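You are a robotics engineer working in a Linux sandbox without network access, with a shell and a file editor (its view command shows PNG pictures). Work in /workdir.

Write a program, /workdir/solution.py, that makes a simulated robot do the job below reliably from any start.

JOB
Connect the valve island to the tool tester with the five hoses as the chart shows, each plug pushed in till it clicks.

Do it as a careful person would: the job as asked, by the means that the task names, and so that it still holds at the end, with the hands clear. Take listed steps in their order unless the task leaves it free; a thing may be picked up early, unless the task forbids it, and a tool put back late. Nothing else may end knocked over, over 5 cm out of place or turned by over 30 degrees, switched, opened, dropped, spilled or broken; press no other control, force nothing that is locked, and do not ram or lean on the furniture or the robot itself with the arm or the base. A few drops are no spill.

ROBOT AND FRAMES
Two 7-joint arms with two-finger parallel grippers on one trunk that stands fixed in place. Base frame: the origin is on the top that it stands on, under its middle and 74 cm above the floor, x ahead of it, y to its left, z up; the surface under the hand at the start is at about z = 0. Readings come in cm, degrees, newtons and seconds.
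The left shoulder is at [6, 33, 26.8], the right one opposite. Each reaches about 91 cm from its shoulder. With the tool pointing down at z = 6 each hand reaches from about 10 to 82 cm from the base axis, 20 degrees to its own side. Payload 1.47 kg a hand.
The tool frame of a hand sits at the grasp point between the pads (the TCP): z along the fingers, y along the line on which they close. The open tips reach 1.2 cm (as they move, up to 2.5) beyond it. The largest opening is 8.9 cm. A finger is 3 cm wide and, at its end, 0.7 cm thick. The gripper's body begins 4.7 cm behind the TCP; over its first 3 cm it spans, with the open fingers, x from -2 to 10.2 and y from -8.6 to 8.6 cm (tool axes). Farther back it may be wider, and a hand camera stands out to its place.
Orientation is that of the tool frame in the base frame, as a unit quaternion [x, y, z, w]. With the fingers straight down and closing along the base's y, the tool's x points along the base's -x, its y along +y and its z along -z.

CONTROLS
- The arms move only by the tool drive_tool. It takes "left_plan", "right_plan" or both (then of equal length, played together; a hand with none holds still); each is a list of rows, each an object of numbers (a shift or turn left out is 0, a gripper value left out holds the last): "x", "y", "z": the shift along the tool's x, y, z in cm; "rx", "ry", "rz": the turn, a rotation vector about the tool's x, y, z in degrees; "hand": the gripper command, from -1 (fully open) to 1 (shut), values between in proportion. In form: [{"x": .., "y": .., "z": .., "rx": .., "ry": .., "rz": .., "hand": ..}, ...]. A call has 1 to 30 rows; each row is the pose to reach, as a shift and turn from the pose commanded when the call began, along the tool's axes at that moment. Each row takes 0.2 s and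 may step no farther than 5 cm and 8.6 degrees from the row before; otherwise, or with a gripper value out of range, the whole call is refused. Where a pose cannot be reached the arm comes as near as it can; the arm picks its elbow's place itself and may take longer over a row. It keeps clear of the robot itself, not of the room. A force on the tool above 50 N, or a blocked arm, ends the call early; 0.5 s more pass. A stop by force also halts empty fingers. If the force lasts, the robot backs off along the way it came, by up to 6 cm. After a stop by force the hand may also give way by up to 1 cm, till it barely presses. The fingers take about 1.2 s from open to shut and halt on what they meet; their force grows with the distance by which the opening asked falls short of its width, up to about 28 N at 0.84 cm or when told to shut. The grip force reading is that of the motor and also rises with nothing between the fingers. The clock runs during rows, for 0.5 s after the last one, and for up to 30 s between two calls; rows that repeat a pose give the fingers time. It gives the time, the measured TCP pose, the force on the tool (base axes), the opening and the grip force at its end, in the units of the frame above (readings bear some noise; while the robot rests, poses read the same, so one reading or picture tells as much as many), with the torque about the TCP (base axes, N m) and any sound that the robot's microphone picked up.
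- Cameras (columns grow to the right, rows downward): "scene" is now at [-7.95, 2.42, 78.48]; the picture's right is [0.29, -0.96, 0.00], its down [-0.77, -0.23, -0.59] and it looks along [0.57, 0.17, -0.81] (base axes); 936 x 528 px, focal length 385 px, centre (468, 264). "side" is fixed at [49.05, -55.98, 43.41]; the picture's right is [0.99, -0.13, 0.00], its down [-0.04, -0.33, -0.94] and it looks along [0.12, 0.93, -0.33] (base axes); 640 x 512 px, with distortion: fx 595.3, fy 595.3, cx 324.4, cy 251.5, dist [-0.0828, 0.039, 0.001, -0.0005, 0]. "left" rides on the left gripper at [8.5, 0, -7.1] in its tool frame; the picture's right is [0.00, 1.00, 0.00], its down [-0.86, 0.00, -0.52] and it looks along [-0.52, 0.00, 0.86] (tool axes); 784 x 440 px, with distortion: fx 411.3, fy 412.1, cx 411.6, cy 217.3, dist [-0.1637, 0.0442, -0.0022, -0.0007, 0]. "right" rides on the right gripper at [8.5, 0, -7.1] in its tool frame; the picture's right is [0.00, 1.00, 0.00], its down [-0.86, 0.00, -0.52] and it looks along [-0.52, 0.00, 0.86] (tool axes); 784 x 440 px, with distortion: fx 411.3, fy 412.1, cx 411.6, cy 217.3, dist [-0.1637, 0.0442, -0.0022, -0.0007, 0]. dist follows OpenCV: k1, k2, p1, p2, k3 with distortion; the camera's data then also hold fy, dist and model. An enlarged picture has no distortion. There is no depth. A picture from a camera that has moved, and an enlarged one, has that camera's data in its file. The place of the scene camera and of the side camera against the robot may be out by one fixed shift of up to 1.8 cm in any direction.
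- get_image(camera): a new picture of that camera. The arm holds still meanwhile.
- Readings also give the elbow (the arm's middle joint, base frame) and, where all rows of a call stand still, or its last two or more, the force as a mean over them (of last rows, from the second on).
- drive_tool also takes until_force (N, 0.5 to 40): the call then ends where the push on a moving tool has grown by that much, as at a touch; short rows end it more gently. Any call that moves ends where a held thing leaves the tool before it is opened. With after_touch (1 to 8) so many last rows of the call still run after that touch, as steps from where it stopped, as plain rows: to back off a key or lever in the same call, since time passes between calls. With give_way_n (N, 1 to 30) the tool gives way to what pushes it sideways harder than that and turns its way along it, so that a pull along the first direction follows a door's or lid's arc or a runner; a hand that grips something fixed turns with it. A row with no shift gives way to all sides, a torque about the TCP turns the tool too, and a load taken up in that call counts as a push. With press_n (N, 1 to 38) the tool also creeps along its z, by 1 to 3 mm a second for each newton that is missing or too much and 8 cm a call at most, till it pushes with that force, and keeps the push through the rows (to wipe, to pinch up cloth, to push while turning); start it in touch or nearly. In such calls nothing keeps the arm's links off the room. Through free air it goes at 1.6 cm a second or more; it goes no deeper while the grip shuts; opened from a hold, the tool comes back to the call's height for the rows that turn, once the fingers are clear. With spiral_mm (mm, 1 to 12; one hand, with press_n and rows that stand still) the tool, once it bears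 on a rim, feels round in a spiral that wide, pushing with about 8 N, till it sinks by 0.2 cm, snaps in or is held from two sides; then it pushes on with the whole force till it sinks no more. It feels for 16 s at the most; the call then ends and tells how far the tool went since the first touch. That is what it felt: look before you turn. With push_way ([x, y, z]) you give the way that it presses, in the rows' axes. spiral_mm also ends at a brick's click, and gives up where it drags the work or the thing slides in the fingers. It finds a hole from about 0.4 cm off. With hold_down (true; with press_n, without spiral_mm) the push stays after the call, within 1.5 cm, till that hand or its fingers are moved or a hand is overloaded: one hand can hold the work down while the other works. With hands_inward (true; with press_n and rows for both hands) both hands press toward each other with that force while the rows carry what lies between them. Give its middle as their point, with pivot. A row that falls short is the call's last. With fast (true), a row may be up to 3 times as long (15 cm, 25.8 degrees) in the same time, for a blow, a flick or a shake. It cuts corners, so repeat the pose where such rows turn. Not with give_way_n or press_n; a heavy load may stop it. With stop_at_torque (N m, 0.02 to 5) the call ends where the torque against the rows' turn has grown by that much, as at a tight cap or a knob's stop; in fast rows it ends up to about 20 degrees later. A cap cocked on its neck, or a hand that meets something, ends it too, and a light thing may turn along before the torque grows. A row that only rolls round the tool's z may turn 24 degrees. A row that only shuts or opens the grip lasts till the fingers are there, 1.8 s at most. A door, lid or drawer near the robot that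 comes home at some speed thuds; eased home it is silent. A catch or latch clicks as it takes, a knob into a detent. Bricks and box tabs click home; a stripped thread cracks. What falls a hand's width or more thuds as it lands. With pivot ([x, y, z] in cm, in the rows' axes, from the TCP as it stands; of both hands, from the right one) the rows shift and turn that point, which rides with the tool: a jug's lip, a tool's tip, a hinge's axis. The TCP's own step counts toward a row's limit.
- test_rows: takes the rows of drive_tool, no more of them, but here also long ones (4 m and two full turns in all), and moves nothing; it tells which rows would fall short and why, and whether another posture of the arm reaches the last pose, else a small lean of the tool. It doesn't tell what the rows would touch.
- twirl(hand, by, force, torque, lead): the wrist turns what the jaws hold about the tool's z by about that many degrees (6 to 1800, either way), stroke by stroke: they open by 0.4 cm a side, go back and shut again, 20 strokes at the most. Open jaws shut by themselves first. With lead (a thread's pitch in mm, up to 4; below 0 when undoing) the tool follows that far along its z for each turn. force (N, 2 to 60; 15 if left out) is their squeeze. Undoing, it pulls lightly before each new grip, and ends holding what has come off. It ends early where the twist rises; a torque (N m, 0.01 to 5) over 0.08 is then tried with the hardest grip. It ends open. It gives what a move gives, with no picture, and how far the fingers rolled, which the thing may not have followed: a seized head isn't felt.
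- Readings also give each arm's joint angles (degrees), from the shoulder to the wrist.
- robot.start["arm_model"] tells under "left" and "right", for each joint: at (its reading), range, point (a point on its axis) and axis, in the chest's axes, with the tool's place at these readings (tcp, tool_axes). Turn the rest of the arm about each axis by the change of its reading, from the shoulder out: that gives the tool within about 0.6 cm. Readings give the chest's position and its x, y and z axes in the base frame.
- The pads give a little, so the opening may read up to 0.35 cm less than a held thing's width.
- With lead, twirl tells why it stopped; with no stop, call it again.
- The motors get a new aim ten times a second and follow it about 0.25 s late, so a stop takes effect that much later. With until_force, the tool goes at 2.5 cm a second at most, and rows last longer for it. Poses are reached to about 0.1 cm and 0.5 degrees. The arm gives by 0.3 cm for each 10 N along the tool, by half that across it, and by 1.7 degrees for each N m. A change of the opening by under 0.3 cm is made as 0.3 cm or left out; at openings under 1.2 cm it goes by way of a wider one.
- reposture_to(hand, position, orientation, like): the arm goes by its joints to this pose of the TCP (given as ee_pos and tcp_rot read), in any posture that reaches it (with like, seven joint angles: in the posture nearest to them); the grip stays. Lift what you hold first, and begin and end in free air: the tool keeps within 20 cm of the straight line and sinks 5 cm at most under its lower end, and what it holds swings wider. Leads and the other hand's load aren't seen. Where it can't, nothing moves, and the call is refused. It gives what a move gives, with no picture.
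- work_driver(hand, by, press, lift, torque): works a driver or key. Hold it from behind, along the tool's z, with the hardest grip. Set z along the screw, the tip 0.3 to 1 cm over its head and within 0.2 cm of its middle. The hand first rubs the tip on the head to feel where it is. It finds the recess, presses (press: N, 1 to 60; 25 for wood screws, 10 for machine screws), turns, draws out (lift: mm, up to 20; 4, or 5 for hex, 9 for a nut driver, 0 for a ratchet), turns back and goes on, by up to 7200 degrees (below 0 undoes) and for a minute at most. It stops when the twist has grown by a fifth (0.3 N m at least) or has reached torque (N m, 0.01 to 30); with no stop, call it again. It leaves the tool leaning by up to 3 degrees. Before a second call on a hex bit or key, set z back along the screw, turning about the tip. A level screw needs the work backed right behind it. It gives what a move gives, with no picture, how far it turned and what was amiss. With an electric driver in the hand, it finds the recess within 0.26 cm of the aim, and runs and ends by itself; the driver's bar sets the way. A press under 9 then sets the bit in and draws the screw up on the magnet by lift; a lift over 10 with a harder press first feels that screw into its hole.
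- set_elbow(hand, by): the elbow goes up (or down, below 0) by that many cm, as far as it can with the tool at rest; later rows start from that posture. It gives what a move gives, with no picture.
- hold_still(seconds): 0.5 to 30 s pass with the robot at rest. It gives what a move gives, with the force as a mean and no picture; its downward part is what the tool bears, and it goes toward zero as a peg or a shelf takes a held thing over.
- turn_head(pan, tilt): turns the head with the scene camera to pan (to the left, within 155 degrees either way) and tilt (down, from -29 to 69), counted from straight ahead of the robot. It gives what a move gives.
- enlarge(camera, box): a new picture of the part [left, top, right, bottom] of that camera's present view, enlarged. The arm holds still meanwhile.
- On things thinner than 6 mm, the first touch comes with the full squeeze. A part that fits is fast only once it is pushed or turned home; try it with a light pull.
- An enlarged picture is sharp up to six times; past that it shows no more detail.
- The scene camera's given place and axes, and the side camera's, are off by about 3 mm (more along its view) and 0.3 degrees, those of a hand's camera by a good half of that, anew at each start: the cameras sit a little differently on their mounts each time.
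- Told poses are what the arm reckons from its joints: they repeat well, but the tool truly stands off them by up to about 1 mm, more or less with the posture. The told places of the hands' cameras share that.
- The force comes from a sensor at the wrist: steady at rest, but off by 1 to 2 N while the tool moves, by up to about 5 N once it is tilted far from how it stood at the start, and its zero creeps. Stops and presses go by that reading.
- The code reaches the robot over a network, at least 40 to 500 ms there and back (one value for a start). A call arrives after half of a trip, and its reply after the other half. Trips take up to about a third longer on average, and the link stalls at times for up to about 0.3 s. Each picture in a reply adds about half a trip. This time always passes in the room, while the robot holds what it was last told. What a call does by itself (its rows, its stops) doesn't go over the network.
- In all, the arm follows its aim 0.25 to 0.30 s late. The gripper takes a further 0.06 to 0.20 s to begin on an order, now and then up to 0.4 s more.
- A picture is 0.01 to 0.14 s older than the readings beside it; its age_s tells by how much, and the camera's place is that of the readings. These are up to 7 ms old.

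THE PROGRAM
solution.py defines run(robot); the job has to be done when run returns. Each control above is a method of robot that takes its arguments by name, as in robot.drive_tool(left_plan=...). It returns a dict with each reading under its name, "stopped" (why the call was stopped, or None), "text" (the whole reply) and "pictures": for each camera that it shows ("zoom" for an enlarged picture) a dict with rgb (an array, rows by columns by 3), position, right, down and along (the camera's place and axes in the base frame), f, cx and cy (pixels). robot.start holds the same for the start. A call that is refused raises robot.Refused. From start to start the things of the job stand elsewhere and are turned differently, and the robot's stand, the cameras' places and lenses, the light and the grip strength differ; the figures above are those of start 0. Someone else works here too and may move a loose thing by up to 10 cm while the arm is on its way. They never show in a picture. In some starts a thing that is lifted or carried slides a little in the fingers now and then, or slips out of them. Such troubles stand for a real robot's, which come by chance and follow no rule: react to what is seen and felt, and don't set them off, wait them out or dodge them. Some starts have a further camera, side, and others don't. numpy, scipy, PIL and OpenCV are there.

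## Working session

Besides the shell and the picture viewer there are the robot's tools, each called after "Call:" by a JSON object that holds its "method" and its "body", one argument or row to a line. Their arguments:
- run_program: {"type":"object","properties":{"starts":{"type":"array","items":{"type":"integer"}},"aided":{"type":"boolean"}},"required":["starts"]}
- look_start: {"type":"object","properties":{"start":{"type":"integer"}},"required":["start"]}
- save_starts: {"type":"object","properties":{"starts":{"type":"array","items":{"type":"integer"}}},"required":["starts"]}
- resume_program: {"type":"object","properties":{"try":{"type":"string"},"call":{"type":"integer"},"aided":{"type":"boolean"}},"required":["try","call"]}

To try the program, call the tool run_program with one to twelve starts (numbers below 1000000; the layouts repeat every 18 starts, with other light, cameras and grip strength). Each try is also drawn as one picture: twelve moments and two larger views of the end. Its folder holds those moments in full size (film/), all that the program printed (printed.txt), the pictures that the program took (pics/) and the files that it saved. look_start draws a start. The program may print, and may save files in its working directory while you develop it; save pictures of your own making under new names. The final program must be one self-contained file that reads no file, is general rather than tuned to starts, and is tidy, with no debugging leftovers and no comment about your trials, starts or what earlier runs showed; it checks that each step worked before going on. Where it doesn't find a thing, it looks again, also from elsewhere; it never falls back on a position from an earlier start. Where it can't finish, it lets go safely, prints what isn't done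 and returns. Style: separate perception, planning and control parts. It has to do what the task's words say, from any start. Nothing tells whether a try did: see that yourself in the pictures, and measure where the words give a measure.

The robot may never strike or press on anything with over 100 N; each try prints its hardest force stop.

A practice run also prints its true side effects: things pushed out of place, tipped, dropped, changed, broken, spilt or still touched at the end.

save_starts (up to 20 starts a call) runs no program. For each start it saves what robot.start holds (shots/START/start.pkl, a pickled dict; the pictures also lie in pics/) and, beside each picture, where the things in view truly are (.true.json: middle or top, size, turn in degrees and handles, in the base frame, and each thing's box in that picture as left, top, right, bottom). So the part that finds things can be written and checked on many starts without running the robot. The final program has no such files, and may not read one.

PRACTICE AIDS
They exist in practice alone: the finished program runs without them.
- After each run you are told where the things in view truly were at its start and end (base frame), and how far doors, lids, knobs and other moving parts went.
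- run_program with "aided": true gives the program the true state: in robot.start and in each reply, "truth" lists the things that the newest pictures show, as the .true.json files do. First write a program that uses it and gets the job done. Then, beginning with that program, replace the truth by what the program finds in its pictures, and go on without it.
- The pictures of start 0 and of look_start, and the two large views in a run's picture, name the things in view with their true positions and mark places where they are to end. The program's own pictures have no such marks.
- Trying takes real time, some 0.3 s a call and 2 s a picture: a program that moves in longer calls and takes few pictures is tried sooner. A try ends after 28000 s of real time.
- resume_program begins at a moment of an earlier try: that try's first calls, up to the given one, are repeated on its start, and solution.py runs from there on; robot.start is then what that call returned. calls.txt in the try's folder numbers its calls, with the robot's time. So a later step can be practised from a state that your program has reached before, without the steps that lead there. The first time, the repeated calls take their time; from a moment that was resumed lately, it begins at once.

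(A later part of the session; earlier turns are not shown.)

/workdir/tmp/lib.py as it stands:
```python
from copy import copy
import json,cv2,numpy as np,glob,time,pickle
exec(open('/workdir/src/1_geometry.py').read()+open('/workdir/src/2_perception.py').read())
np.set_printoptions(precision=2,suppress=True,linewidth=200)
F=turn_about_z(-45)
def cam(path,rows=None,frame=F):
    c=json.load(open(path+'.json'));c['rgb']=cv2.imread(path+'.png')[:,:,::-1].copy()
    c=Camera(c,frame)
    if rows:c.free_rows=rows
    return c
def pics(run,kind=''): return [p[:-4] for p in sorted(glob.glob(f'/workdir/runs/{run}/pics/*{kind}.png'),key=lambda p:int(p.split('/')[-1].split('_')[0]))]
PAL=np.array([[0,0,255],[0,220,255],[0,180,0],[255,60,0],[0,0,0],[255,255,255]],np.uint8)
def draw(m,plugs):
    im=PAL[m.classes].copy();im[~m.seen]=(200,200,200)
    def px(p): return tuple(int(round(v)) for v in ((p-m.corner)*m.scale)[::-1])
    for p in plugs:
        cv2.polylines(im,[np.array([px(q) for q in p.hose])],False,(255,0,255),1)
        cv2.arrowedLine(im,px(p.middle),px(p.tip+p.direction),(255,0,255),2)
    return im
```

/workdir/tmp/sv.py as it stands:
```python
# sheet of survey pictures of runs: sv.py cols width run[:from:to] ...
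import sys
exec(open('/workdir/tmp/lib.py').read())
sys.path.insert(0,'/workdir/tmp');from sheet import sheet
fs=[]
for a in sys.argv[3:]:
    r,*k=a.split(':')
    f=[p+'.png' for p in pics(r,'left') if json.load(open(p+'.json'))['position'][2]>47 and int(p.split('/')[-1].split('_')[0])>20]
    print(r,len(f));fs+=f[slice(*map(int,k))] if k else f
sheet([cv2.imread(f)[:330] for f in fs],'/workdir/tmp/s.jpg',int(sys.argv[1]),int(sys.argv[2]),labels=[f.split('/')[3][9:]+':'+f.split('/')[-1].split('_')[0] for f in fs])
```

```bash
cd /workdir; cat src/5_job.py
```

```text
# ----------------------------------------------------------------------------------------------
# The job
# ----------------------------------------------------------------------------------------------

SEARCH_HEADING = -45.0      # the frame's turn till the ports are found: the search runs across the left front
SEARCH_STATIONS = ((29, 52), (30, 68), (29, 60), (29, 42), (35, 50), (24, 52), (26, 74), (35, 66))
CHART_VIEWS = ((14, -10, 36, 70, -10), (16, -20, 38, 70, -25), (15, -2, 32, 76, -2), (12, -6, 42, 62, -8))
TOWARD_ROBOT = (2, -16, -4)
BESIDE_BOXES = (-6, -7, -1)
SURVEY_SHIFTS = ((0, 0, 0), (-2, 7, -3), BESIDE_BOXES, (-1, 14, 2), TOWARD_ROBOT)
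PARKED = np.array([-110.0, -15.0, 0.0, 95.0, 0.0, 100.0])    # the idle arm, drawn in and turned aside
TRAVEL_HEIGHT = 14.0
CARRY_HEIGHT = 10.0
PROBES = ((0, 0), (0, -1), (0, 1), (1, 0), (-1, 0), (0, -2), (0, 2), (1, 1), (-1, -1), (-1, 1), (1, -1))
PROBE_STEP = 0.28
FIRST_AIM = np.array([-0.2, 0.0, -0.12])    # a little low: a pushed plug rides up
HELD_TIP = np.array([-3.5, 0.0, 2.6])       # where a well-held plug's tip is in the tool frame
NIPPLE_BULGE = 0.26         # how far the nipple's outline shows beyond its tip
SEATED_GAP = 0.25
SAFE_PULL = 7.0             # a seated plug bears that much
INSPECTION_VIEWS = (((10, 0, 22), 36), ((6, -5, 24), 26))
MOST_PULLS = 4
MOST_STEPS = 90
MOST_SETBACKS_IN_A_ROW = 12


class Job:
    def __init__(self, robot):
        self.robot = robot
        frame = turn_about_z(SEARCH_HEADING)
        self.arm, self.idle_arm = Arm(robot, "left", frame), Arm(robot, "right", frame)
        self.made_room = False
        self.bench = None
        self.wiring = {}
        self.connected = set()      # the ports that have their plug
        self.seated = set()         # those whose plug is known to be home
        self.lanes = {}
        self.pulls = Counter()      # how often each hose has been drawn aside
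        self.aim_errors = {}        # how far each port's hole has been felt to be off its seen place
        self.setbacks = 0
        self.failed_spots = []
        self.freeing_moves = 0

    # Getting to know the bench.

    def make_room(self):
        """Swing the right arm aside and bring the left one over the bench."""
        model = self.idle_arm.model
        for shoulder in np.linspace(self.idle_arm.reading("joint angles")[0], PARKED[0], 4):
            joints = np.r_[shoulder, PARKED[1:], model.home[6]]
            self.idle_arm.reposture(model.chain(joints)[2], joints)
        self.arm.rise(46.0)
        self.arm.travel(Pose(np.array([20.0, 50.0, 44.0]), tool_axes(0.0)))
        self.made_room = True

    def search_ports(self):
        """Look along the bench till both rows of ports are found; the same pictures set the camera true."""
        arm, rows, cameras = self.arm, [], []
        arm.frame, arm.mount_error = turn_about_z(SEARCH_HEADING), np.zeros(3)
        arm.grip(FULL_OPENING)
        for x, y in SEARCH_STATIONS:
            poses = Pose.viewing((x - 7, y, 24), 42), Pose.viewing((x, y, 19), 62)
            if not arm.reaches(*poses):
                continue
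            for pose in poses:
                arm.travel(pose)
                cameras.append(arm.look())
            row = find_port_row(cameras[-2:], rows)
            if row is not None:
                rows.append(row)
            if len(rows) == 2:
                arm.mount_error = mount_error(cameras, arm.pose)
                return sorted(rows, key=lambda row: row[0, 1])
        raise Setback("the ports weren't found")

    def measure_ports(self, row):
        """Take a close look at a row of ports: their places and their labels."""
        middle = row.mean(axis=0)
        corners = [row[0] + (0, -2.6, -2), row[-1] + (0, 2.6, -2), row[0] + (0, -2.6, 4), row[-1] + (0, 2.6, 4)]
        for heading in (0.0, -12.0, -24.0, -36.0):
            # Both views have the same axes, so an error in the camera's mount shifts all ports alike.
            poses = [Pose.viewing(middle + turn_about_z(heading) @ offset, 59, heading)
                     for offset in ((12.5, 0, 16.0), (16.0, 0, 11.0))]
            if not self.arm.reaches(*(pose.shifted([1.0, 1.0, 0]) for pose in poses)):
                continue
            cameras = []
            for pose in poses:
                self.arm.travel(pose)
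                cameras.append(self.arm.zoom(corners))
            places = refine_port_row(cameras, row)
            if places is not None:
                pitch = places[1, 1] - places[0, 1]
                return places, [port_label(cameras[1], place, pitch) for place in places]
        raise Setback("a row of ports couldn't be measured")

    def square_up(self, rows):
        """Turn the bench frame square to the rows of ports; tells their places in the turned frame."""
        turn = squaring_turn(rows)
        self.arm.frame = self.arm.frame @ turn
        return [row @ turn for row in rows]

    def read_wiring(self):
        middle = np.array([self.bench.face, (self.bench.first + self.bench.last) / 2, 0.0])
        lines = {}
        views = [Pose.viewing(middle + offset, tilt, heading) for *offset, tilt, heading in CHART_VIEWS]
        for pose in filter(self.arm.reaches, views):
            self.arm.travel(pose)
            seen = read_chart(self.arm.look(past_fingers=True), middle + (-20, -3, 18))
            lines.update({colour: labels for colour, labels in seen.items() if is_legible(labels, self.bench.ports)})
            wiring = match_chart(lines, self.bench.ports) if len(lines) == HOSE_COUNT else None
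            if wiring:
                return wiring
        raise Setback("the chart couldn't be read")

    def learn_bench(self):
        near_row, far_row = self.square_up(self.search_ports())
        far_row, far_labels = self.measure_ports(far_row)
        near_row, near_labels = self.measure_ports(near_row)
        near_row, far_row = self.square_up([near_row, far_row])
        rows = [list(map(Port, near_row, near_labels)), list(map(Port, far_row, far_labels))]
        self.bench = Bench(rows, self.idle_arm.model.points[0] @ self.arm.frame)
        self.aim_errors = dict.fromkeys(self.bench.ports, FIRST_AIM)
        self.wiring = self.read_wiring()

    # Looking at the hoses.

    def survey(self, shift):
        """Look down on the table, from that far off the usual place: its map, and the loose plugs by colour."""
        arm, bench = self.arm, self.bench
        arm.rise(TRAVEL_HEIGHT, opening=2.4 if abs(arm.width - 2.4) > 0.8 else None)
        place = np.array([bench.face + 23, bench.first + (3 if self.connected else 12), 50.0]) + shift
        arm.travel(Pose.viewing(place, 21))
        camera = arm.look()
        if np.isinf(bench.front):
            bench.front, bench.end = table_edges(camera, bench)
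        table = TableMap(camera, bench, (bench.face - 6, place[1] - 46), (42, 96), 10)
        plugs = {}
        for colour, ports in self.wiring.items():
            seated = [table.seated_plug(colour, port) for port in ports if port in self.connected]
            if len(seated) < 2:
                plugs[colour] = table.plugs(colour, seated)
        return table, plugs

    def inspect(self, ports):
        """Look down on some ports of a row: how far their plugs stand off their seats, for those that show."""
        colours = {port: colour for colour, pair in self.wiring.items() for port in pair}
        middle, gaps = np.mean([port.place for port in ports], axis=0), {}
        self.arm.rise(TRAVEL_HEIGHT + 4, opening=2.4)
        for offset, tilt in INSPECTION_VIEWS:
            self.arm.travel(Pose.viewing(middle + offset, tilt))
            camera = self.arm.zoom([ports[0].place + (-1, -6, 0), ports[-1].place + (8, 6, 0)])
            for port in ports:
                gap = plug_gap(camera, port, colours[port], white_of(camera.rgb))
                if gap is not None:
                    gaps[port] = min(gap, gaps.get(port, gap))
            if all(gaps.get(port, np.inf) < SEATED_GAP for port in ports):
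                break
        # What the plugs of a row have in common is the error in the row's place.
        common = np.clip(np.median(list(gaps.values())), -0.1, 0.25) if len(gaps) > 2 else 0.05
        return {port: gap - common for port, gap in gaps.items()}

    def look_again(self, grasp):
        """From close above a grasp, that grasp as the thing now lies."""
        self.arm.travel(grasp.pose.backed(HOVER))
        table = TableMap(self.arm.look(), self.bench, grasp.spot - 9, (18, 18), 22)
        for new in grasps_near(table, grasp):
            if grasp_fits(self.bench, table, new, caution=0.0):
                return new
        raise Setback(f"the {COLOURS[grasp.plug.colour]} hose doesn't lie as it did")

    # Handling the hoses.

    def first_fitting(self, table, grasps):
        """The first grasp that has room, is within reach and hasn't failed twice."""
        for grasp in with_tight_ones(grasps) if self.setbacks > 1 else grasps:
            failures = sum(np.linalg.norm(grasp.spot - spot) < 1.2 for spot in self.failed_spots)
            poses = grasp.pose, grasp.pose.backed(HOVER), grasp.goal.pose, grasp.goal.pose.backed(HOVER)
            if failures < 2 and grasp_fits(self.bench, table, grasp) and self.arm.reaches(*poses):
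                return grasp
        return None

    def take(self, grasp):
        """Take hold of a plug or a hose; tells the grasp as it was made and the table's height."""
        self.failed_spots.append(grasp.spot)
        grasp = self.look_again(grasp)
        self.arm.follow(grasp.entry.pose.backed(7.5), opening=grasp.opening)
        table_height = touch_down(self.arm, grasp.entry.pose) - grasp.pose.position[2]
        close_on(self.arm, grasp)
        return grasp, table_height

    def shift(self, grasp):
        """Take a hose or a plug and lay it down a little way off."""
        grasp, _ = self.take(grasp)
        goal = grasp.goal.pose
        if grasp.via:
            self.arm.follow(*grasp.via, goal.shifted(5 * UP), until_force=SAFE_PULL)
        else:
            self.arm.follow(grasp.pose.backed(5.5))
            move = self.arm.glide if goal.position[1] < CRAMPED_Y else self.arm.follow
            move(goal.shifted(5 * UP))
        check_hold(self.arm, grasp)
        lay_down(self.arm, goal.position[2] + 0.5, grasp.opening)

    def draw_aside(self, grasp):
        """Take a hose and draw or lift it into its lane."""
        grasp, _ = self.take(grasp)
        self.pulls[grasp.plug.colour] += 1
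        path = hoisting_path(self.bench, grasp, self.connected) if grasp.hoisted else drawing_path(self.bench, grasp)
        self.arm.follow(grasp.pose.backed(5.0))
        self.arm.glide(*path)
        check_hold(self.arm, grasp)
        lay_down(self.arm, grasp.pose.position[2] + 0.5, grasp.opening)

    def stage_one(self, table, waiting):
        """Bring one of the hoses that are in the way into its lane, or first off the boxes; tells if it could."""
        bench, lanes = self.bench, self.lanes
        order = sorted(waiting, key=lambda colour: staging_cost(colour, lanes[colour], waiting, bench))
        ways = [staging_grasps(bench, table, waiting[colour], lanes[colour], self.connected) for colour in order]
        ways += [wall_grasps(bench, waiting[colour], lanes[colour]) for colour in order]
        grasp = self.first_fitting(table, chain(*ways))
        if grasp is None:
            return False
        if any(grasp.shift) and grasp.plug.is_far_end:
            self.shift(grasp)
        else:
            self.draw_aside(grasp)
        return True

    def rescue(self, table, plugs):
        """Lift a loose hose that hangs over the table's edge back into its lane; tells if there was one to take."""
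        ways = [hoisting_grasps(self.bench, found[0], self.lanes[colour], self.connected)
                for colour, found in plugs.items() if not self.is_begun(colour) and hangs_over_edge(self.bench, found)]
        grasp = self.first_fitting(table, chain(*ways))
        if grasp is not None:
            self.draw_aside(grasp)
        return grasp is not None

    # Plugging in.

    def see_slide(self, tip):
        """How far the held plug's tip shows off its reckoned place in the tool frame."""
        camera = self.arm.zoom(self.arm.pose.apply([tip + (-2.2, -1, 0), tip + (2.6, 1, 0)]))
        seen = held_tip(camera, self.arm.pose, tip[2])
        return 0.0 if seen is None else seen + NIPPLE_BULGE - tip[0]

    def connect(self, table, grasp, port):
        """Take a plug and push it into a port till it clicks; failing that, bring it over a clear spot."""
        arm = self.arm
        grasp, table_height = self.take(grasp)
        tip = (np.r_[grasp.plug.tip, table_height + BODY_WIDTH / 2] - arm.pose.position) @ arm.pose.axes * (1, 0, 1)
        lifted = arm.pose.shifted(UP * (CARRY_HEIGHT - arm.pose.position[2]))
        goal = Pose.placing(tip, port.place + (1.0, 0, 0), inserting_axes(port))
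        path = [lifted] + carry_path(self.bench, lifted, goal)
        arm.follow(lifted)
        for pose in path[1:]:
            check_hold(arm, grasp)
            arm.travel(pose)
        if not self.insert(grasp, port, tip):
            arm.follow(path[-1])
            arm.travel(path[-2])
            held = Plug(grasp.plug.colour, path[-2].position[:2], -direction_of(heading_of(path[-2].axes[:, 0])))
            shift = clear_spot_shift(self.bench, table, held, 0.0)
            if shift is not None:
                arm.follow(path[-2].shifted([*shift, 0.0]))
            raise Setback("a plug didn't go in")
        arm.grip(2.3)
        self.connected.add(port)
        self.pulls.clear()
        self.freeing_moves = 0
        if port not in self.seated:
            self.settle([port])

    def insert(self, grasp, port, tip):
        """Feel for the hole with the held plug, and push it home. Tells whether it is in the hole."""
        arm, axes = self.arm, inserting_axes(port)
        for probe in PROBES:
            check_hold(arm, grasp)
            slide = self.see_slide(tip)
            if abs(slide) > (0.6 if self.setbacks < 2 else 1.3):
                break
            now = slid_tip(tip, slide)
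            aim = port.place + self.aim_errors[port] + PROBE_STEP * np.r_[0, probe]
            standoff = 0.7 + 0.6 * abs(slide)
            arm.follow(Pose.placing(now, aim + (standoff + 0.6, 0, 0), axes), step=2.0)
            arm.follow(Pose.placing(now, aim + (standoff, 0, 0), axes))
            seated, sunk = push_home(arm, now, aim)
            if seated:
                self.seated.add(port)
                if abs(slide) < 0.3:
                    error = arm.pose.apply(now) + (NIPPLE_LENGTH, 0, 0) - port.place
                    for other in self.bench.row_of(port):
                        self.aim_errors[other] = 0.4 * self.aim_errors[other] + 0.6 * error
            if seated or sunk > 0.3:
                return True
            arm.nudge([max(aim[0] + standoff + 0.6 - arm.pose.apply(now)[0], 0.1), 0, 0])
        return False

    def reseat(self, port, gap):
        """Take a plug that sits only part way in its port, and push it home."""
        arm, hole = self.arm, port.place + self.aim_errors[port]
        pose = Pose.placing(HELD_TIP + (-0.2, 0, 0), hole + (gap - NIPPLE_LENGTH, 0, 0), inserting_axes(port))
        arm.travel(pose.backed(HOVER))
        arm.follow(pose.backed(3.0), opening=2.4)
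        if arm.nudge(3.0 * pose.axes[:, 2], step=0.4, until_force=5.0):
            raise Setback("the fingers came down on something")
        arm.grip(0.0)
        if arm.width > 1.2 and push_home(arm, HELD_TIP, hole, entered=True)[0]:
            self.seated.add(port)
        arm.grip(2.3)

    def settle(self, ports):
        """See which ports of a row have their plugs home, and push on those that are only part way in."""
        gaps = self.inspect(ports) if ports else {}
        self.connected -= set(ports) - set(gaps)
        self.seated = (self.seated - set(ports)) | {port for port, gap in gaps.items() if gap < SEATED_GAP}
        for port, gap in gaps.items():
            if port not in self.seated:
                self.reseat(port, gap)

    # The order of work.

    def is_begun(self, colour):
        return any(port in self.connected for port in self.wiring[colour])

    def finish_hose(self, table, colour, plugs, loose):
        """Go on with a hose that has one end plugged in: plug in its other end, or first lay that in the clear."""
        anchor, port = sorted(self.wiring[colour], key=lambda port: port not in self.connected)
        if not plugs and self.setbacks == 0:
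            raise Setback(f"the {COLOURS[colour]} hose's free end is out of sight")
        grasp = self.first_fitting(table, plug_grasps(plugs[0]) if plugs else [])
        if grasp is not None:
            return self.connect(table, grasp, port)
        seated = table.seated_plug(colour, anchor)
        table.trace(seated)
        ways = [tail_grasps(self.bench, table, seated, plugs, anchor, self.freeing_moves),
                clearing_grasps(self.bench, plugs[0], loose) if plugs else []]
        grasp = self.first_fitting(table, chain(*(ways[::-1] if self.freeing_moves % 3 == 2 else ways)))
        if grasp is None:
            raise Setback(f"the {COLOURS[colour]} hose's free end can't be reached")
        self.freeing_moves += 1
        self.shift(grasp)

    def begin_hose(self, table, waiting):
        """Plug the next hose's far end into its farther port, or first give the fingers room at that plug."""
        ends = [plug for plug in map(far_end, waiting.values()) if plug is not None]
        ends.sort(key=lambda plug: urgency(self.bench, plug), reverse=True)
        ways = [chain(plug_grasps(plug), freeing_grasps(self.bench, table, plug, 1.0 + self.freeing_moves % 4))
                for plug in ends]
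        if ends and (self.setbacks > 3 or self.freeing_moves > 4):
            # That order keeps failing: any plug will do.
            turn = self.freeing_moves // 5 % len(ends)
            ways = [*map(plug_grasps, ends), *ways[turn:], *ways[:turn]]
        if self.setbacks <= MOST_SETBACKS_IN_A_ROW / 2:
            ways = [(grasp for grasp in way if not is_among_loops(self.bench, self.connected, grasp)) for way in ways]
        grasp = self.first_fitting(table, chain(*ways, *(parting_grasps(self.bench, plug) for plug in ends)))
        if grasp is None:
            self.pulls.clear()
            raise Setback("no loose plug can be taken")
        self.pulls[grasp.plug.colour] = MOST_PULLS      # it is not to be drawn aside again
        if not any(grasp.shift):
            return self.connect(table, grasp, self.wiring[grasp.plug.colour][0])
        self.freeing_moves += 1
        self.shift(grasp)

    def handle_next(self):
        """Look at the table and do the next thing with a hose."""
        bench = self.bench
        table, plugs = self.survey(SURVEY_SHIFTS[self.setbacks % len(SURVEY_SHIFTS)])
        if len(plugs) == 1 or not self.lanes:
            self.lanes.update(plan_lanes(bench, plugs))
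        begun = [colour for colour in plugs if self.is_begun(colour)]
        missing = [colour for colour, found in plugs.items() if not found and colour not in begun]
        if self.rescue(table, plugs) or (missing and self.rescue(*self.survey(TOWARD_ROBOT))):
            return
        waiting = {colour: found for colour, found in plugs.items() if colour not in begun
                   and not (is_innermost(bench, self.lanes[colour]) and is_tucked_away(bench, found))}
        in_the_way = {colour: found for colour, found in waiting.items()
                      if self.pulls[colour] < MOST_PULLS and is_in_the_way(bench, found)}
        if self.setbacks <= MOST_SETBACKS_IN_A_ROW / 2 and self.stage_one(table, in_the_way):
            return
        if begun:
            self.finish_hose(table, begun[0], plugs[begun[0]], list(chain(*waiting.values())))
        else:
            self.begin_hose(table, waiting)

    def advance(self):
        """Do the next step of the job; tells whether all is done and checked."""
        if not self.made_room:
            self.make_room()
        elif not self.wiring:
            self.learn_bench()
        elif len(self.connected) < len(self.bench.ports) and not self.arm.heard_pop:
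            self.handle_next()
        else:
            self.arm.heard_pop = False
            for row in self.bench.rows:
                self.settle([port for port in row if port in self.connected])
            if self.connected - self.seated:
                raise Setback("a plug won't go home")
            return len(self.seated) == len(self.bench.ports) and not self.arm.heard_pop
        return False

    def let_go(self):
        """Lay down whatever the fingers hold, and lift the hand clear."""
        with suppress(Setback, self.robot.Refused):
            if self.arm.holds_something and self.arm.pose.position[0] > self.bench.face + 5:
                lay_down(self.arm, FINGER_END + 1.5, 2.4)
            else:
                self.arm.grip(2.4)
            self.arm.rise(TRAVEL_HEIGHT + 6)

    def work(self):
        """Do the job; tells what kept it from being finished, or None."""
        trouble = "it took too many steps"
        for _ in range(MOST_STEPS):
            try:
                if self.advance():
                    trouble = None
                    break
                self.setbacks, self.failed_spots = 0, []
            except (Setback, self.robot.Refused) as setback:
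                self.let_go()
                self.setbacks += 1
                if self.setbacks == MOST_SETBACKS_IN_A_ROW:
                    trouble = str(setback)
                    break
        self.let_go()
        return trouble


def run(robot):
    job = Job(robot)
    trouble = job.work()
    if trouble is None:
        print("All five hoses are connected as the chart shows.")
    else:
        left = [COLOURS[colour] for colour, ports in job.wiring.items() if set(ports) - job.seated]
        print(f"Not done ({trouble}). Hoses not connected at both ends: {', '.join(left) or 'all'}.")
```

```bash
cd /workdir; python3 tmp/sv.py 4 1900 059_start529682
```

```text
059_start529682 25
```

```bash
cd /workdir; cat src/3_planning.py
```

```text
# ----------------------------------------------------------------------------------------------
# Planning: the arm's posture
# ----------------------------------------------------------------------------------------------

ELBOW_OUT = np.array([80.0, 40.0, -80.0, 110.0, 30.0, 80.0, 0.0])
LEAST_ELBOW_BEND = 45.0
POLE_FOOT = np.array([-3.0, 0.0, 0.0])


def plan_posture(model, pose, head):
    """Joint angles for a pose in the base frame, or None.

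    The elbow swings away from the chart, as far as the pole of the robot's head leaves room; for that it must be bent.
    """
    pole, joints = np.linspace(POLE_FOOT, head, 30), ELBOW_OUT
    for swivel in range(64, -25, -8):
        joints = model.solve(pose, swivel, joints)
        if joints is None or joints[3] < LEAST_ELBOW_BEND:
            return None
        shoulder, elbow, wrist = model.chain(joints)[0][[1, 3, 5]]
        links = np.vstack([np.linspace(shoulder, elbow, 10), np.linspace(elbow, wrist, 10)])
        if joints[0] < 0:
            # The same posture, with the shoulder tipped back instead of turned round.
            joints = wrapped(joints * (1, -1, 1, 1, 1, 1, 1) + (180, 0, 180, 0, 0, 0, 0))
        within = np.all((joints > model.limits[:, 0] + 8) & (joints < model.limits[:, 1] - 10)) and joints[2] < 20
        if within and np.linalg.norm(links[:, None] - pole, axis=-1).min() > 16.0:
            return joints
    return None


# ----------------------------------------------------------------------------------------------
# Planning: grasps
# ----------------------------------------------------------------------------------------------

PLUG_LEAN = 8.0             # keeps the hand's body off the box while a plug goes in
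PLUG_OPENINGS = (2.5, 2.05)
HOSE_OPENING = 1.7
NARROW_OPENING = 1.3
GRIP_BEHIND_TIP = 3.5
FINGERTIPS = np.array([0.0, 0.0, FINGER_END])


@dataclass
class Grasp:
    plug: Plug
    spot: np.ndarray            # where the fingers shut
    direction: np.ndarray       # of the hose there, toward the plug's tip
    reach: float                # how far the spot is behind the plug's tip
    opening: float
    heading: float
    lean: float = 0.0
    roll: float = 0.0
    leeway: float = 0.35        # the room that it asks for beside the fingers
    lead_in: float = 0.0        # how far ahead of the spot the fingers come down, to slide in from there
    shift: tuple = (0.0, 0.0)   # where it takes the thing, if that is only to be laid down again
    turn: float = 0.0
    via: tuple = ()             # the poses that it passes on the way there
    lane: float = 0.0           # the x of the lane that the hose is to wait in
    hoisted: bool = False       # whether the whole hose is lifted off the table on its way there

    @property
    def on_plug(self):
        return self.reach < 5.0

    @property
    def width(self):
        return NIPPLE_WIDTH if self.reach < 0 else BODY_WIDTH if self.on_plug else HOSE_WIDTH

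    @property
    def pose(self):
        """The tool's pose astride the thing, with the fingers' lowest edge on the table."""
        axes = tool_axes(self.heading, self.lean, self.roll)
        height = np.abs(axes[2, :2]) @ (FINGER_HALF_WIDTH, self.opening / 2 + FINGER_THICKNESS)
        pose = Pose.placing(FINGERTIPS, [*self.spot, self.width / 2], axes)
        return pose.backed((self.width / 2 - height) / axes[2, 2])

    @property
    def entry(self):
        return replace(self, spot=self.spot + self.lead_in * self.direction)

    @property
    def goal(self):
        return replace(self, spot=self.spot + self.shift, heading=self.heading + self.turn, roll=0.0)


def hand_points(opening):
    """Points on the hand's outline, in its tool frame."""
    gap = opening / 2
    sections = [(2.5, 1.6, gap + 0.7), (1.2, 1.6, gap + 1.5), (-0.7, 1.6, gap + 1.6), (-2.5, 1.6, gap + 2.0),
                (-3.5, 1.2, gap + 3.4), (-4.6, 1.2, gap + 5.3), (-5.6, 1.2, gap + 5.2), (-5.0, 2.8, 5.2),
                (-8.0, 3.1, 5.3), (-12.0, 3.5, 5.2), (-8.3, 5.8, 1.9)]
    points = [(a * x, b * y, z) for z, x, y in sections for a in (-1, 0, 1) for b in (-1, 0, 1)]
    return np.array(points + [(x, y, -6.5) for x in (7.0, 9.0, 10.6) for y in (-2.2, 2.2)])


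def crowding(table, grasp, margin):
    """The share of the fingers' room that is taken up; the fingers thicken upward, so plugs need more."""
    def strips(inner, outer, length):
        across = np.linspace(inner, outer, 8)
        return placed(patch_points((-length, length, 18), np.r_[-across, across]), grasp.spot, grasp.direction)

    gap, back = grasp.opening / 2, grasp.opening / 2 + FINGER_THICKNESS
    length = FINGER_HALF_WIDTH + 0.2 + (0.0 if grasp.on_plug else margin)
    taken = [table.read(table.things, strips(max(gap - 0.1, grasp.width / 2 + 0.35), back + grasp.leeway, length)),
             table.read(table.bulky, strips(back, back + 0.7 + 0.04 * abs(grasp.roll), length))]
    if not grasp.on_plug:
        # The nipple of a plug nearby may lie hidden under the hose.
        taken.append(table.others(grasp.plug.colour, strips(0.0, gap, length + NIPPLE_LENGTH)))
    return max((part > 0.5).mean() for part in taken)


def grasp_fits(bench, table, grasp, caution=1.0):
    """Whether the fingers have room there, and the hand stays over the table and off the boxes."""
    outline = hand_points(grasp.opening)
    return (all(bench.inside_table(stop.spot) > 0.3 and bench.clearance(stop.pose.apply(outline)) > 0.2 + 0.2 * caution
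                for stop in (grasp.entry, grasp.goal))
            and crowding(table, grasp.entry, 0.5 * caution) < 0.03 - 0.015 * caution)


def plug_grasps(plug):
    """Grasps from which a plug can be pushed into a port."""
    return [Grasp(plug, plug.tip - GRIP_BEHIND_TIP * plug.direction, plug.direction, GRIP_BEHIND_TIP, opening,
                  heading_of(-plug.direction), PLUG_LEAN) for opening in PLUG_OPENINGS]


def inserting_axes(port):
    """The tool's axes at a port. Far along the bench the wrist rolls back, to keep the upper arm off the chart."""
    return tool_axes(0.0, PLUG_LEAN, np.interp(port.place[1], (72.0, 80.0), (0.0, 17.0)))


def nipple_grasps(plug):
    """Grasps on a plug's nipple; sliding in from beyond its tip, the fingers push a close neighbour back."""
    reach = NIPPLE_LENGTH - FINGER_HALF_WIDTH - 0.1
    heading = heading_of(-plug.direction)
    return [Grasp(plug, plug.tip - reach * plug.direction, plug.direction, reach, NARROW_OPENING, heading,
                  roll=roll * np.sign(heading), lead_in=lead_in) for roll in (0, 10) for lead_in in (2.0, 3.2)]


def hose_grasps(plug, best_reach, farthest):
    """Grasps along a plug's hose, the more handy ones first."""
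    grasps = []
    for index in range(4, len(plug.hose) - 4, 2):
        reach = np.linalg.norm(plug.tip - plug.hose[0]) + index * TableMap.TRACE_STEP
        direction = plug.hose[index - 4] - plug.hose[index + 4]
        direction /= np.linalg.norm(direction)
        spot = plug.hose[index - 2:index + 3].mean(axis=0)
        grasps += [Grasp(plug, spot, direction, reach, HOSE_OPENING, heading)
                   for heading in (heading_of(direction), heading_of(-direction))
                   if reach <= farthest and abs(heading) < 135]
    return sorted(grasps, key=lambda grasp: abs(grasp.reach - best_reach) + abs(grasp.heading - 90) / 40)


def with_tight_ones(grasps):
    """Some grasps, and after them those on a hose once more, with the fingers squeezed in beside a neighbour."""
    roomy, again = tee(grasps)
    return chain(roomy, (replace(grasp, opening=NARROW_OPENING, leeway=0.0) for grasp in again if not grasp.on_plug))


def grasps_near(table, grasp):
    """Grasps that are nearly the same as one that was planned from an older look."""
    def moved(spot, direction, **changes):
        turn = wrapped(heading_of(direction) - heading_of(grasp.direction))
        return replace(grasp, spot=spot, direction=direction, heading=grasp.heading + turn, **changes)

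    colour, found = grasp.plug.colour, []
    if grasp.on_plug:
        found = [moved(plug.tip - grasp.reach * plug.direction, plug.direction, plug=plug, opening=opening)
                 for plug in table.plugs(colour) for opening in (grasp.opening, min(PLUG_OPENINGS))]
    for offset in () if grasp.on_plug else (0.0, 1.2, -1.2, 2.4, -2.4):
        hose = table.hose_at(colour, grasp.spot - offset * grasp.direction)
        if hose is not None and grasp.reach + offset > 6.5:
            found.append(moved(hose[0], hose[1] * np.sign(hose[1] @ grasp.direction), reach=grasp.reach + offset))
    return [new for new in found
            if np.linalg.norm(new.spot - grasp.spot) < 3.0 and abs(new.heading - grasp.heading) < 25]


def wall_grasps(bench, plugs, lane):
    """Grasps on a hose that lies along the boxes, with the wrist rolled away from them."""
    ranked = []
    for plug in plugs:
        on_plug = [Grasp(plug, plug.middle, plug.direction, NIPPLE_LENGTH + BODY_LENGTH / 2, 2.3, heading)
                   for heading in (heading_of(plug.direction), heading_of(-plug.direction))]
        for grasp in on_plug + hose_grasps(plug, 0.0, 26.0):
            shift = (bench.face + 13 - grasp.spot[0], -3.0)
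            for roll in (0, 8, 16, 22, 28) if grasp.on_plug else (0, 6, 11):
                # Far along the bench the stretched arm comes near the chart.
                cost = roll / grasp.width + 0.1 * grasp.spot[1] + (50 if grasp.spot[1] > bench.last - 4 else 0)
                ranked.append((cost, replace(grasp, roll=roll * np.sign(grasp.heading), shift=shift, lane=lane)))
    return [grasp for _, grasp in sorted(ranked, key=lambda entry: entry[0]) if grasp.spot[0] < bench.face + 9]


# ----------------------------------------------------------------------------------------------
# Planning: where the hoses wait
# ----------------------------------------------------------------------------------------------

WHOLE_LENGTH = HOSE_LENGTH + BODY_LENGTH + NIPPLE_LENGTH
DRAG_HEIGHT = 5.0
LANDING_DRAG = 12.0
LONGEST_STUB = 15.0         # so much of a hose may stick out of the fingers without hanging down


def nearest_y(x):
    """How near the hand may come along the bench before the robot's own body cramps the arm."""
    return np.interp(x, (11.0, 14.0, 17.4, 20.0), (24.0, 19.0, 6.0, 3.0))


def is_innermost(bench, lane):
    """Whether a lane runs along the foot of the boxes; its hose waits there till the others are done."""
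    return lane < bench.face + 5


def lane_end(bench, lane):
    """The x at which the hand ends a pull: the lanes draw together, away from the robot's pole."""
    return lane + (0.5 if is_innermost(bench, lane) else 0.21 * (lane_range(bench)[1] - lane))


def outline(plugs):
    """Points along all that is in view of some plugs and their hoses."""
    return np.vstack([np.empty((0, 2))] + [np.vstack([plug.tip, plug.middle, plug.hose]) for plug in plugs])


def lane_range(bench):
    """The least and the greatest x for a hose that waits beside the boxes."""
    return bench.face + 3.5, min(bench.front - 7.5, bench.face + 24)


def lies_on_top(table, plugs):
    """Whether a hose lies on or against others, but under none; dragged, its far plug would catch on them."""
    beside = outline(plugs)[:, None] + [(offset, 0.0) for offset in (-1.0, -0.6, 0.6, 1.0)]
    return (bool(plugs) and (table.others(plugs[0].colour, beside) > 0.5).sum() > 5
            and all(plug.covered < 0.3 for plug in plugs))


def plan_lanes(bench, plugs):
    """The x of a lane for each colour, in the order in which the hoses lie beside the boxes."""
    def place(colour):
        points = outline(plugs[colour])
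        if not len(points):
            return np.mean(lane_range(bench))
        return points[points[:, 1] < max(bench.first + 2, points[:, 1].min() + 5), 0].mean()

    lanes = np.linspace(*lane_range(bench), len(plugs)) if len(plugs) > 1 else [bench.face + 9]
    return dict(zip(sorted(plugs, key=place), lanes))


def far_end(plugs):
    """Of a loose hose's plugs, the one that lies farther from the robot and points away from it, or None."""
    return max((plug for plug in plugs if plug.is_far_end), key=lambda plug: plug.middle[1], default=None)


def is_in_the_way(bench, plugs):
    """Whether a loose hose lies where the finished loops are to lie, or may do so unseen."""
    unseen = HOSE_LENGTH - 3 if far_end(plugs) is None else 0.0
    return any(plug.middle[1] + unseen > bench.first - 0.6 for plug in plugs)


def is_tucked_away(bench, plugs):
    """Whether a hose lies at the foot of the boxes, where the loops arch over it, with its near end well out."""
    x, y = outline(plugs).T
    return len(y) > 0 and y.min() < bench.first - 18 and np.all(x[y > bench.first - 12] < bench.face + 8.5)


def hangs_over_edge(bench, plugs):
    """Whether a loose hose has only one end on the table."""
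    return len(plugs) == 1 and plugs[0].hose[-1, 0] > bench.front - 1.0


def loops_begin(bench, ports, x):
    """The y from which the hoses that bow away from these ports take up the table at that x."""
    return min((port.place[1] for port in ports), default=np.inf) + max(x - bench.face - 7, 0.0) ** 2 / 8


def is_among_loops(bench, ports, grasp):
    """Whether a grasp would reach in under the hoses of these ports, and lift them."""
    x, y = grasp.entry.spot + 2.0 * grasp.direction
    lifts_freely = not any(grasp.shift) and grasp.plug.covered < 0.3
    return not lifts_freely and y > loops_begin(bench, ports, x)


def staging_cost(colour, lane, waiting, bench):
    """How much drawing this hose into its lane would stir the other waiting hoses."""
    others = outline(plug for other, plugs in waiting.items() if other != colour for plug in plugs)
    in_lane = (np.abs(others[:, 0] - lane) < 2.0) & (others[:, 1] < bench.first + 2)
    return 4 * max(plug.covered for plug in waiting[colour]) + min(0.1 * in_lane.sum(), 2.0)


def trailing_length(grasp):
    return grasp.reach if grasp.plug.is_far_end and not grasp.hoisted else WHOLE_LENGTH - grasp.reach


def pull_end(bench, grasp):
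    """Where the fingers end a pull that leaves the hose's far tip just beside the boxes, as far as they can."""
    x, far_tip = lane_end(bench, grasp.lane), bench.first - 1.0
    if x > bench.post[0] - 8:
        far_tip = max(far_tip, bench.post[1] + 7.5 + WHOLE_LENGTH)
    return np.array([x, max(min(far_tip - trailing_length(grasp), grasp.spot[1]), nearest_y(x))])


def gains_ground(bench, grasp):
    """Whether a grasp would bring its hose nearer the robot, or lift it over into another line."""
    dx, dy = pull_end(bench, grasp) - grasp.spot
    return dy < -2.0 or (grasp.hoisted and abs(dx) > 2.5)


def handy_reach(bench, lane):
    """How far behind its near tip a hose is best held on its way into a lane."""
    reach = WHOLE_LENGTH + nearest_y(lane_end(bench, lane)) + 2.0 - bench.first
    return 12.0 if reach > 24 else max(reach, 11.0)


def drawing_grasps(bench, plug, lane):
    """Grasps from which a hose is dragged along the table."""
    reach = handy_reach(bench, lane)
    if plug.is_far_end:
        grasps = hose_grasps(plug, np.clip(plug.middle[1] - 18, 26.0, WHOLE_LENGTH - reach), 42.0)[:30]
    else:
        grasps = hose_grasps(plug, reach, 28.0)
    return [replace(grasp, lane=lane) for grasp in grasps]


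def hoisting_grasps(bench, plug, lane, ports):
    """Grasps from which a hose is lifted off the table; it comes down clear of the loops at these ports."""
    lane = max(lane, bench.face + 13) if ports else lane
    return [replace(grasp, lane=lane, hoisted=True)
            for grasp in hose_grasps(plug, handy_reach(bench, lane), LONGEST_STUB)]


def staging_grasps(bench, table, plugs, lane, ports):
    """Grasps near a hose's near end, from which it is drawn along, or else lifted off other hoses."""
    near = min(plugs, key=lambda plug: plug.middle[1])
    drawing = drawing_grasps(bench, near, lane)
    lifting = [] if near.is_far_end else hoisting_grasps(bench, near, lane, ports)
    grasps = lifting + drawing if lies_on_top(table, plugs) else drawing + lifting
    return [grasp for grasp in grasps if gains_ground(bench, grasp)]


def lane_pose(bench, grasp, y, height=DRAG_HEIGHT):
    """The pose that holds a hose in line with its lane, at that y."""
    trail, (end_x, end_y) = trailing_length(grasp), pull_end(bench, grasp)
    side = np.sign(-direction_of(grasp.heading) @ grasp.direction if grasp.hoisted else grasp.heading)
    axes = tool_axes(90.0 * side + heading_of((trail, end_x - grasp.lane)))
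    return Pose.placing(FINGERTIPS, (np.interp(y, (end_y, end_y + trail), (end_x, grasp.lane)), y, height), axes)


def drawing_path(bench, grasp):
    """The fingers' way that drags a hose into its lane."""
    end_y = pull_end(bench, grasp)[1]
    y = max(grasp.spot[1] - max(5.0, 0.6 * abs(grasp.lane - grasp.spot[0])), end_y)
    path = [lane_pose(bench, grasp, stop) for stop in (y, np.clip(bench.first - 12, end_y, y), end_y)]
    if y > bench.first - 6:
        path[0].position[0] = max(path[0].position[0], bench.face + 7.5)
    return path


def hoisting_path(bench, grasp, ports):
    """The fingers' way that lifts a hose till it hangs free, and lays it into its lane from its far tip on.

    That tip would skid aside if it were pushed, so it is dragged, as far as the loops at these ports leave room.
    """
    trail, (end_x, end_y) = trailing_length(grasp), pull_end(bench, grasp)
    landing = max(end_y, nearest_y(end_x - 3.7))
    room = min(loops_begin(bench, ports, grasp.lane) - 3, bench.first + 18) - (landing + trail)
    drag, path = np.clip(room, 0.0, LANDING_DRAG), []
    for angle in (80.0, 55.0, 30.0):
        back, height = (trail - 2.0) * direction_of(angle)
        path.append(lane_pose(bench, grasp, landing + trail - back + drag * angle / 80.0, height))
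    half_turned = tool_axes((grasp.heading + heading_of(path[0].axes[:, 0])) / 2)
    return [Pose(np.r_[grasp.spot, path[0].position[2]], half_turned), *path,
            lane_pose(bench, grasp, landing), lane_pose(bench, grasp, end_y)]


def urgency(bench, plug):
    """A far end that is in the way goes first, then those on top; the outer ones leave room for their tails."""
    return plug.is_far_end, is_in_the_way(bench, [plug]), plug.covered < 0.3, plug.middle[0]


def carry_path(bench, start, goal):
    """The way from a lifted plug to above a port; a trailing hose is kept off the table's edge."""
    above = Pose(np.array([goal.position[0] + 3, goal.position[1], start.position[2]]), goal.axes)
    heading, path = heading_of(start.axes[:, 0]), []
    if abs(heading + 90) < 45:
        first, last = start.position[1] + 12, above.position[1] - 7
        for y in np.linspace(first, last, max(int((last - first) / 20) + 2, 0)):
            x = np.clip(start.position[0] - 4, bench.face + 8.5, bench.front - 16)
            path.append(Pose(np.array([x, y, start.position[2]]), tool_axes(-85.0, PLUG_LEAN)))
    return path + [above]


# ----------------------------------------------------------------------------------------------
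# Planning: making room at a plug
# ----------------------------------------------------------------------------------------------

TAIL_BENDS = (92.0, 99.0, 86.0, 106.0, 113.0, 120.0)
STIFF_LENGTH = 6.0          # of a tail between its port and the fingers: its plug, and the part that they hold
TAIL_SLACK = 0.12           # the share of that span by which a swung tail is kept slack
SPRING_BACK = 9.0           # how much of its bend a tail loses that is let go far from its plug


def has_room(bench, table, plug):
    """Whether a plug, if it lay there, would be well on the table and have plenty of room for the fingers."""
    grasp = replace(plug_grasps(plug)[0], opening=5.0)
    room = placed(patch_points((-4, 4, 17), np.linspace(-3.2, 3.2, 15)), plug.middle, plug.direction)
    return (bench.inside_table(plug.middle) > 4.5 and table.sees(room).all()
            and table.others(plug.colour, room).max() < 0.5
            and bench.clearance(grasp.pose.apply(hand_points(grasp.opening))) > 0.5)


def clear_spot_shift(bench, table, plug, least, farthest_back=0.0):
    """The handiest shift, of that length at least, that brings a plug to where it has room, or None."""
    shifts = np.array([(dx, dy) for dx in np.arange(-14, 14.1) for dy in np.arange(-farthest_back, 14.1)])
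    for shift in sorted(shifts, key=lambda shift: np.hypot(1.5 * shift[0], shift[1]) - min(shift[1], 0)):
        if np.linalg.norm(shift) > least and has_room(bench, table, replace(plug, middle=plug.middle + shift)):
            return shift
    return None


def can_bulge(bench, plug):
    """Whether a plug's hose may be pushed back along itself: it bulges then, which it mustn't near the edge."""
    return bench.inside_table(plug.hose).min() > 9


def freeing_grasps(bench, table, plug, least):
    """Grasps at or near a loose hose's plug that bring it to a clear spot."""
    for grasps, farthest_back in ((nipple_grasps(plug), 0.0),
                                  (hose_grasps(plug, 8.0, 22.0), 8.0 * can_bulge(bench, plug))):
        shift = clear_spot_shift(bench, table, plug, least, farthest_back)
        for grasp in () if shift is None else grasps:
            if shift[0] <= 0 or bench.inside_table(grasp.spot + shift) > 5.0:
                yield replace(grasp, shift=shift)


def parting_grasps(bench, plug):
    """Grasps anywhere on a loose hose that draw it back from the loops, and outward off its neighbour."""
    back = np.clip(plug.tip[1] - (bench.first - 13), 0.0, 6.0) * can_bulge(bench, plug)
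    for grasp in hose_grasps(plug, 16.0, 38.0):
        x = min(grasp.spot[0] + 5.0, lane_range(bench)[1] - 2.0)
        shift = np.array([x, max(grasp.spot[1] - back, nearest_y(x))]) - grasp.spot
        if shift[1] <= 0 and np.linalg.norm(shift) > 3.0:
            yield replace(grasp, shift=shift)


def tail_course(port, bend, reach):
    """Place and direction of a hose, so far from its free tip, that curves from a port toward the robot."""
    lengths = np.arange(0.0, WHOLE_LENGTH - NIPPLE_LENGTH - reach, 0.1)
    part = np.clip((lengths - 3.2) / (HOSE_LENGTH - 3.8), 0, 1)
    directions = direction_of(-bend * part * (2 - part)).T
    return port.place[:2] + 0.097 * directions.sum(axis=0), directions[-1]


def swinging_path(grasp, port, stub):
    """The fingers' way that lifts a tail till that long a stub clears the table, and swings it round its port."""
    path = []
    for stop in (grasp, grasp.goal):
        span = stop.spot - port.place[:2]
        length = np.linalg.norm(span)
        bending = length - STIFF_LENGTH
        rise = min(stub - 11.0, 0.55 * bending)
        level = STIFF_LENGTH + np.sqrt(bending ** 2 - 1.6 * rise ** 2) - 1.0
        path.append(Pose.placing(FINGERTIPS, port.place + np.r_[span * level / length, rise], stop.pose.axes))
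    return path


def tail_grasps(bench, table, seated, free_ends, port, attempt):
    """Grasps that lay a hose which is plugged in at one end along the table, with its free plug in the clear."""
    spots = [(bend, Plug(seated.colour, *tail_course(port, bend, NIPPLE_LENGTH + BODY_LENGTH / 2)))
             for bend in TAIL_BENDS]
    bends = [bend for bend, spot in spots if has_room(bench, table, spot)
             and all(np.linalg.norm(spot.middle - plug.middle) > 1.5 for plug in free_ends)]
    if free_ends:
        grasps = [(grasp, grasp.reach, grasp.direction)
                  for grasp in hose_grasps(free_ends[0], 9.0, 30.0) + nipple_grasps(free_ends[0])]
    else:
        bends = [bend for bend in bends if bend > 90] or TAIL_BENDS
        roll = np.interp(port.place[1], (76.0, 84.0), (0.0, 12.0))      # far along the bench, it gains reach
        grasps = [(replace(grasp, roll=roll), WHOLE_LENGTH - grasp.reach, -grasp.direction)
                  for grasp in hose_grasps(seated, 42.0, 42.0)
                  if grasp.reach > 18 and bench.inside_table(grasp.spot) > 2.0 and abs(grasp.heading) < 100]
    for grasp, stub, outward in grasps if bends else ():
        if stub > LONGEST_STUB:
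            # It springs outward when it is let go, so it is laid well away from the table's edge.
            bend = sorted(bends, key=lambda bend: abs(bend - 107))[attempt % len(bends)]
            place, direction = tail_course(port, bend + SPRING_BACK, stub)
            place += TAIL_SLACK * (port.place[:2] - place)
        else:
            place, direction = tail_course(port, bends[0], stub)
        grasp = replace(grasp, shift=place - grasp.spot, turn=wrapped(heading_of(direction) - heading_of(outward)))
        if abs(grasp.goal.heading) < 135:
            yield replace(grasp, via=swinging_path(grasp, port, stub)) if stub > LONGEST_STUB else grasp


def clearing_grasps(bench, plug, loose):
    """Grasps that move the loose hoses which crowd a plug toward the boxes."""
    for other in loose:
        distances = np.linalg.norm(outline([other]) - plug.middle, axis=1)
        if other.colour != plug.colour and distances.min() < 4.5:
            for grasp in hose_grasps(other, max(distances.argmin() * TableMap.TRACE_STEP + 4, 8.0), 30.0):
                goal = max(min(grasp.spot[0], plug.middle[0]) - 6.0, bench.face + 4.0)
                if grasp.spot[0] - goal > 2.0:
                    yield replace(grasp, shift=(goal - grasp.spot[0], 0.0))
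```

View /workdir/tmp/s.jpg

```text
read_image /workdir/tmp/s.jpg failed: ret.returncode=1, ret.stderr=b'convert: the picture is 7600x5593 pixels; each side may be at most 4096\n'
```

```bash
cd /workdir; python3 tmp/sv.py 4 480 059_start529682
```

```text
059_start529682 25
```

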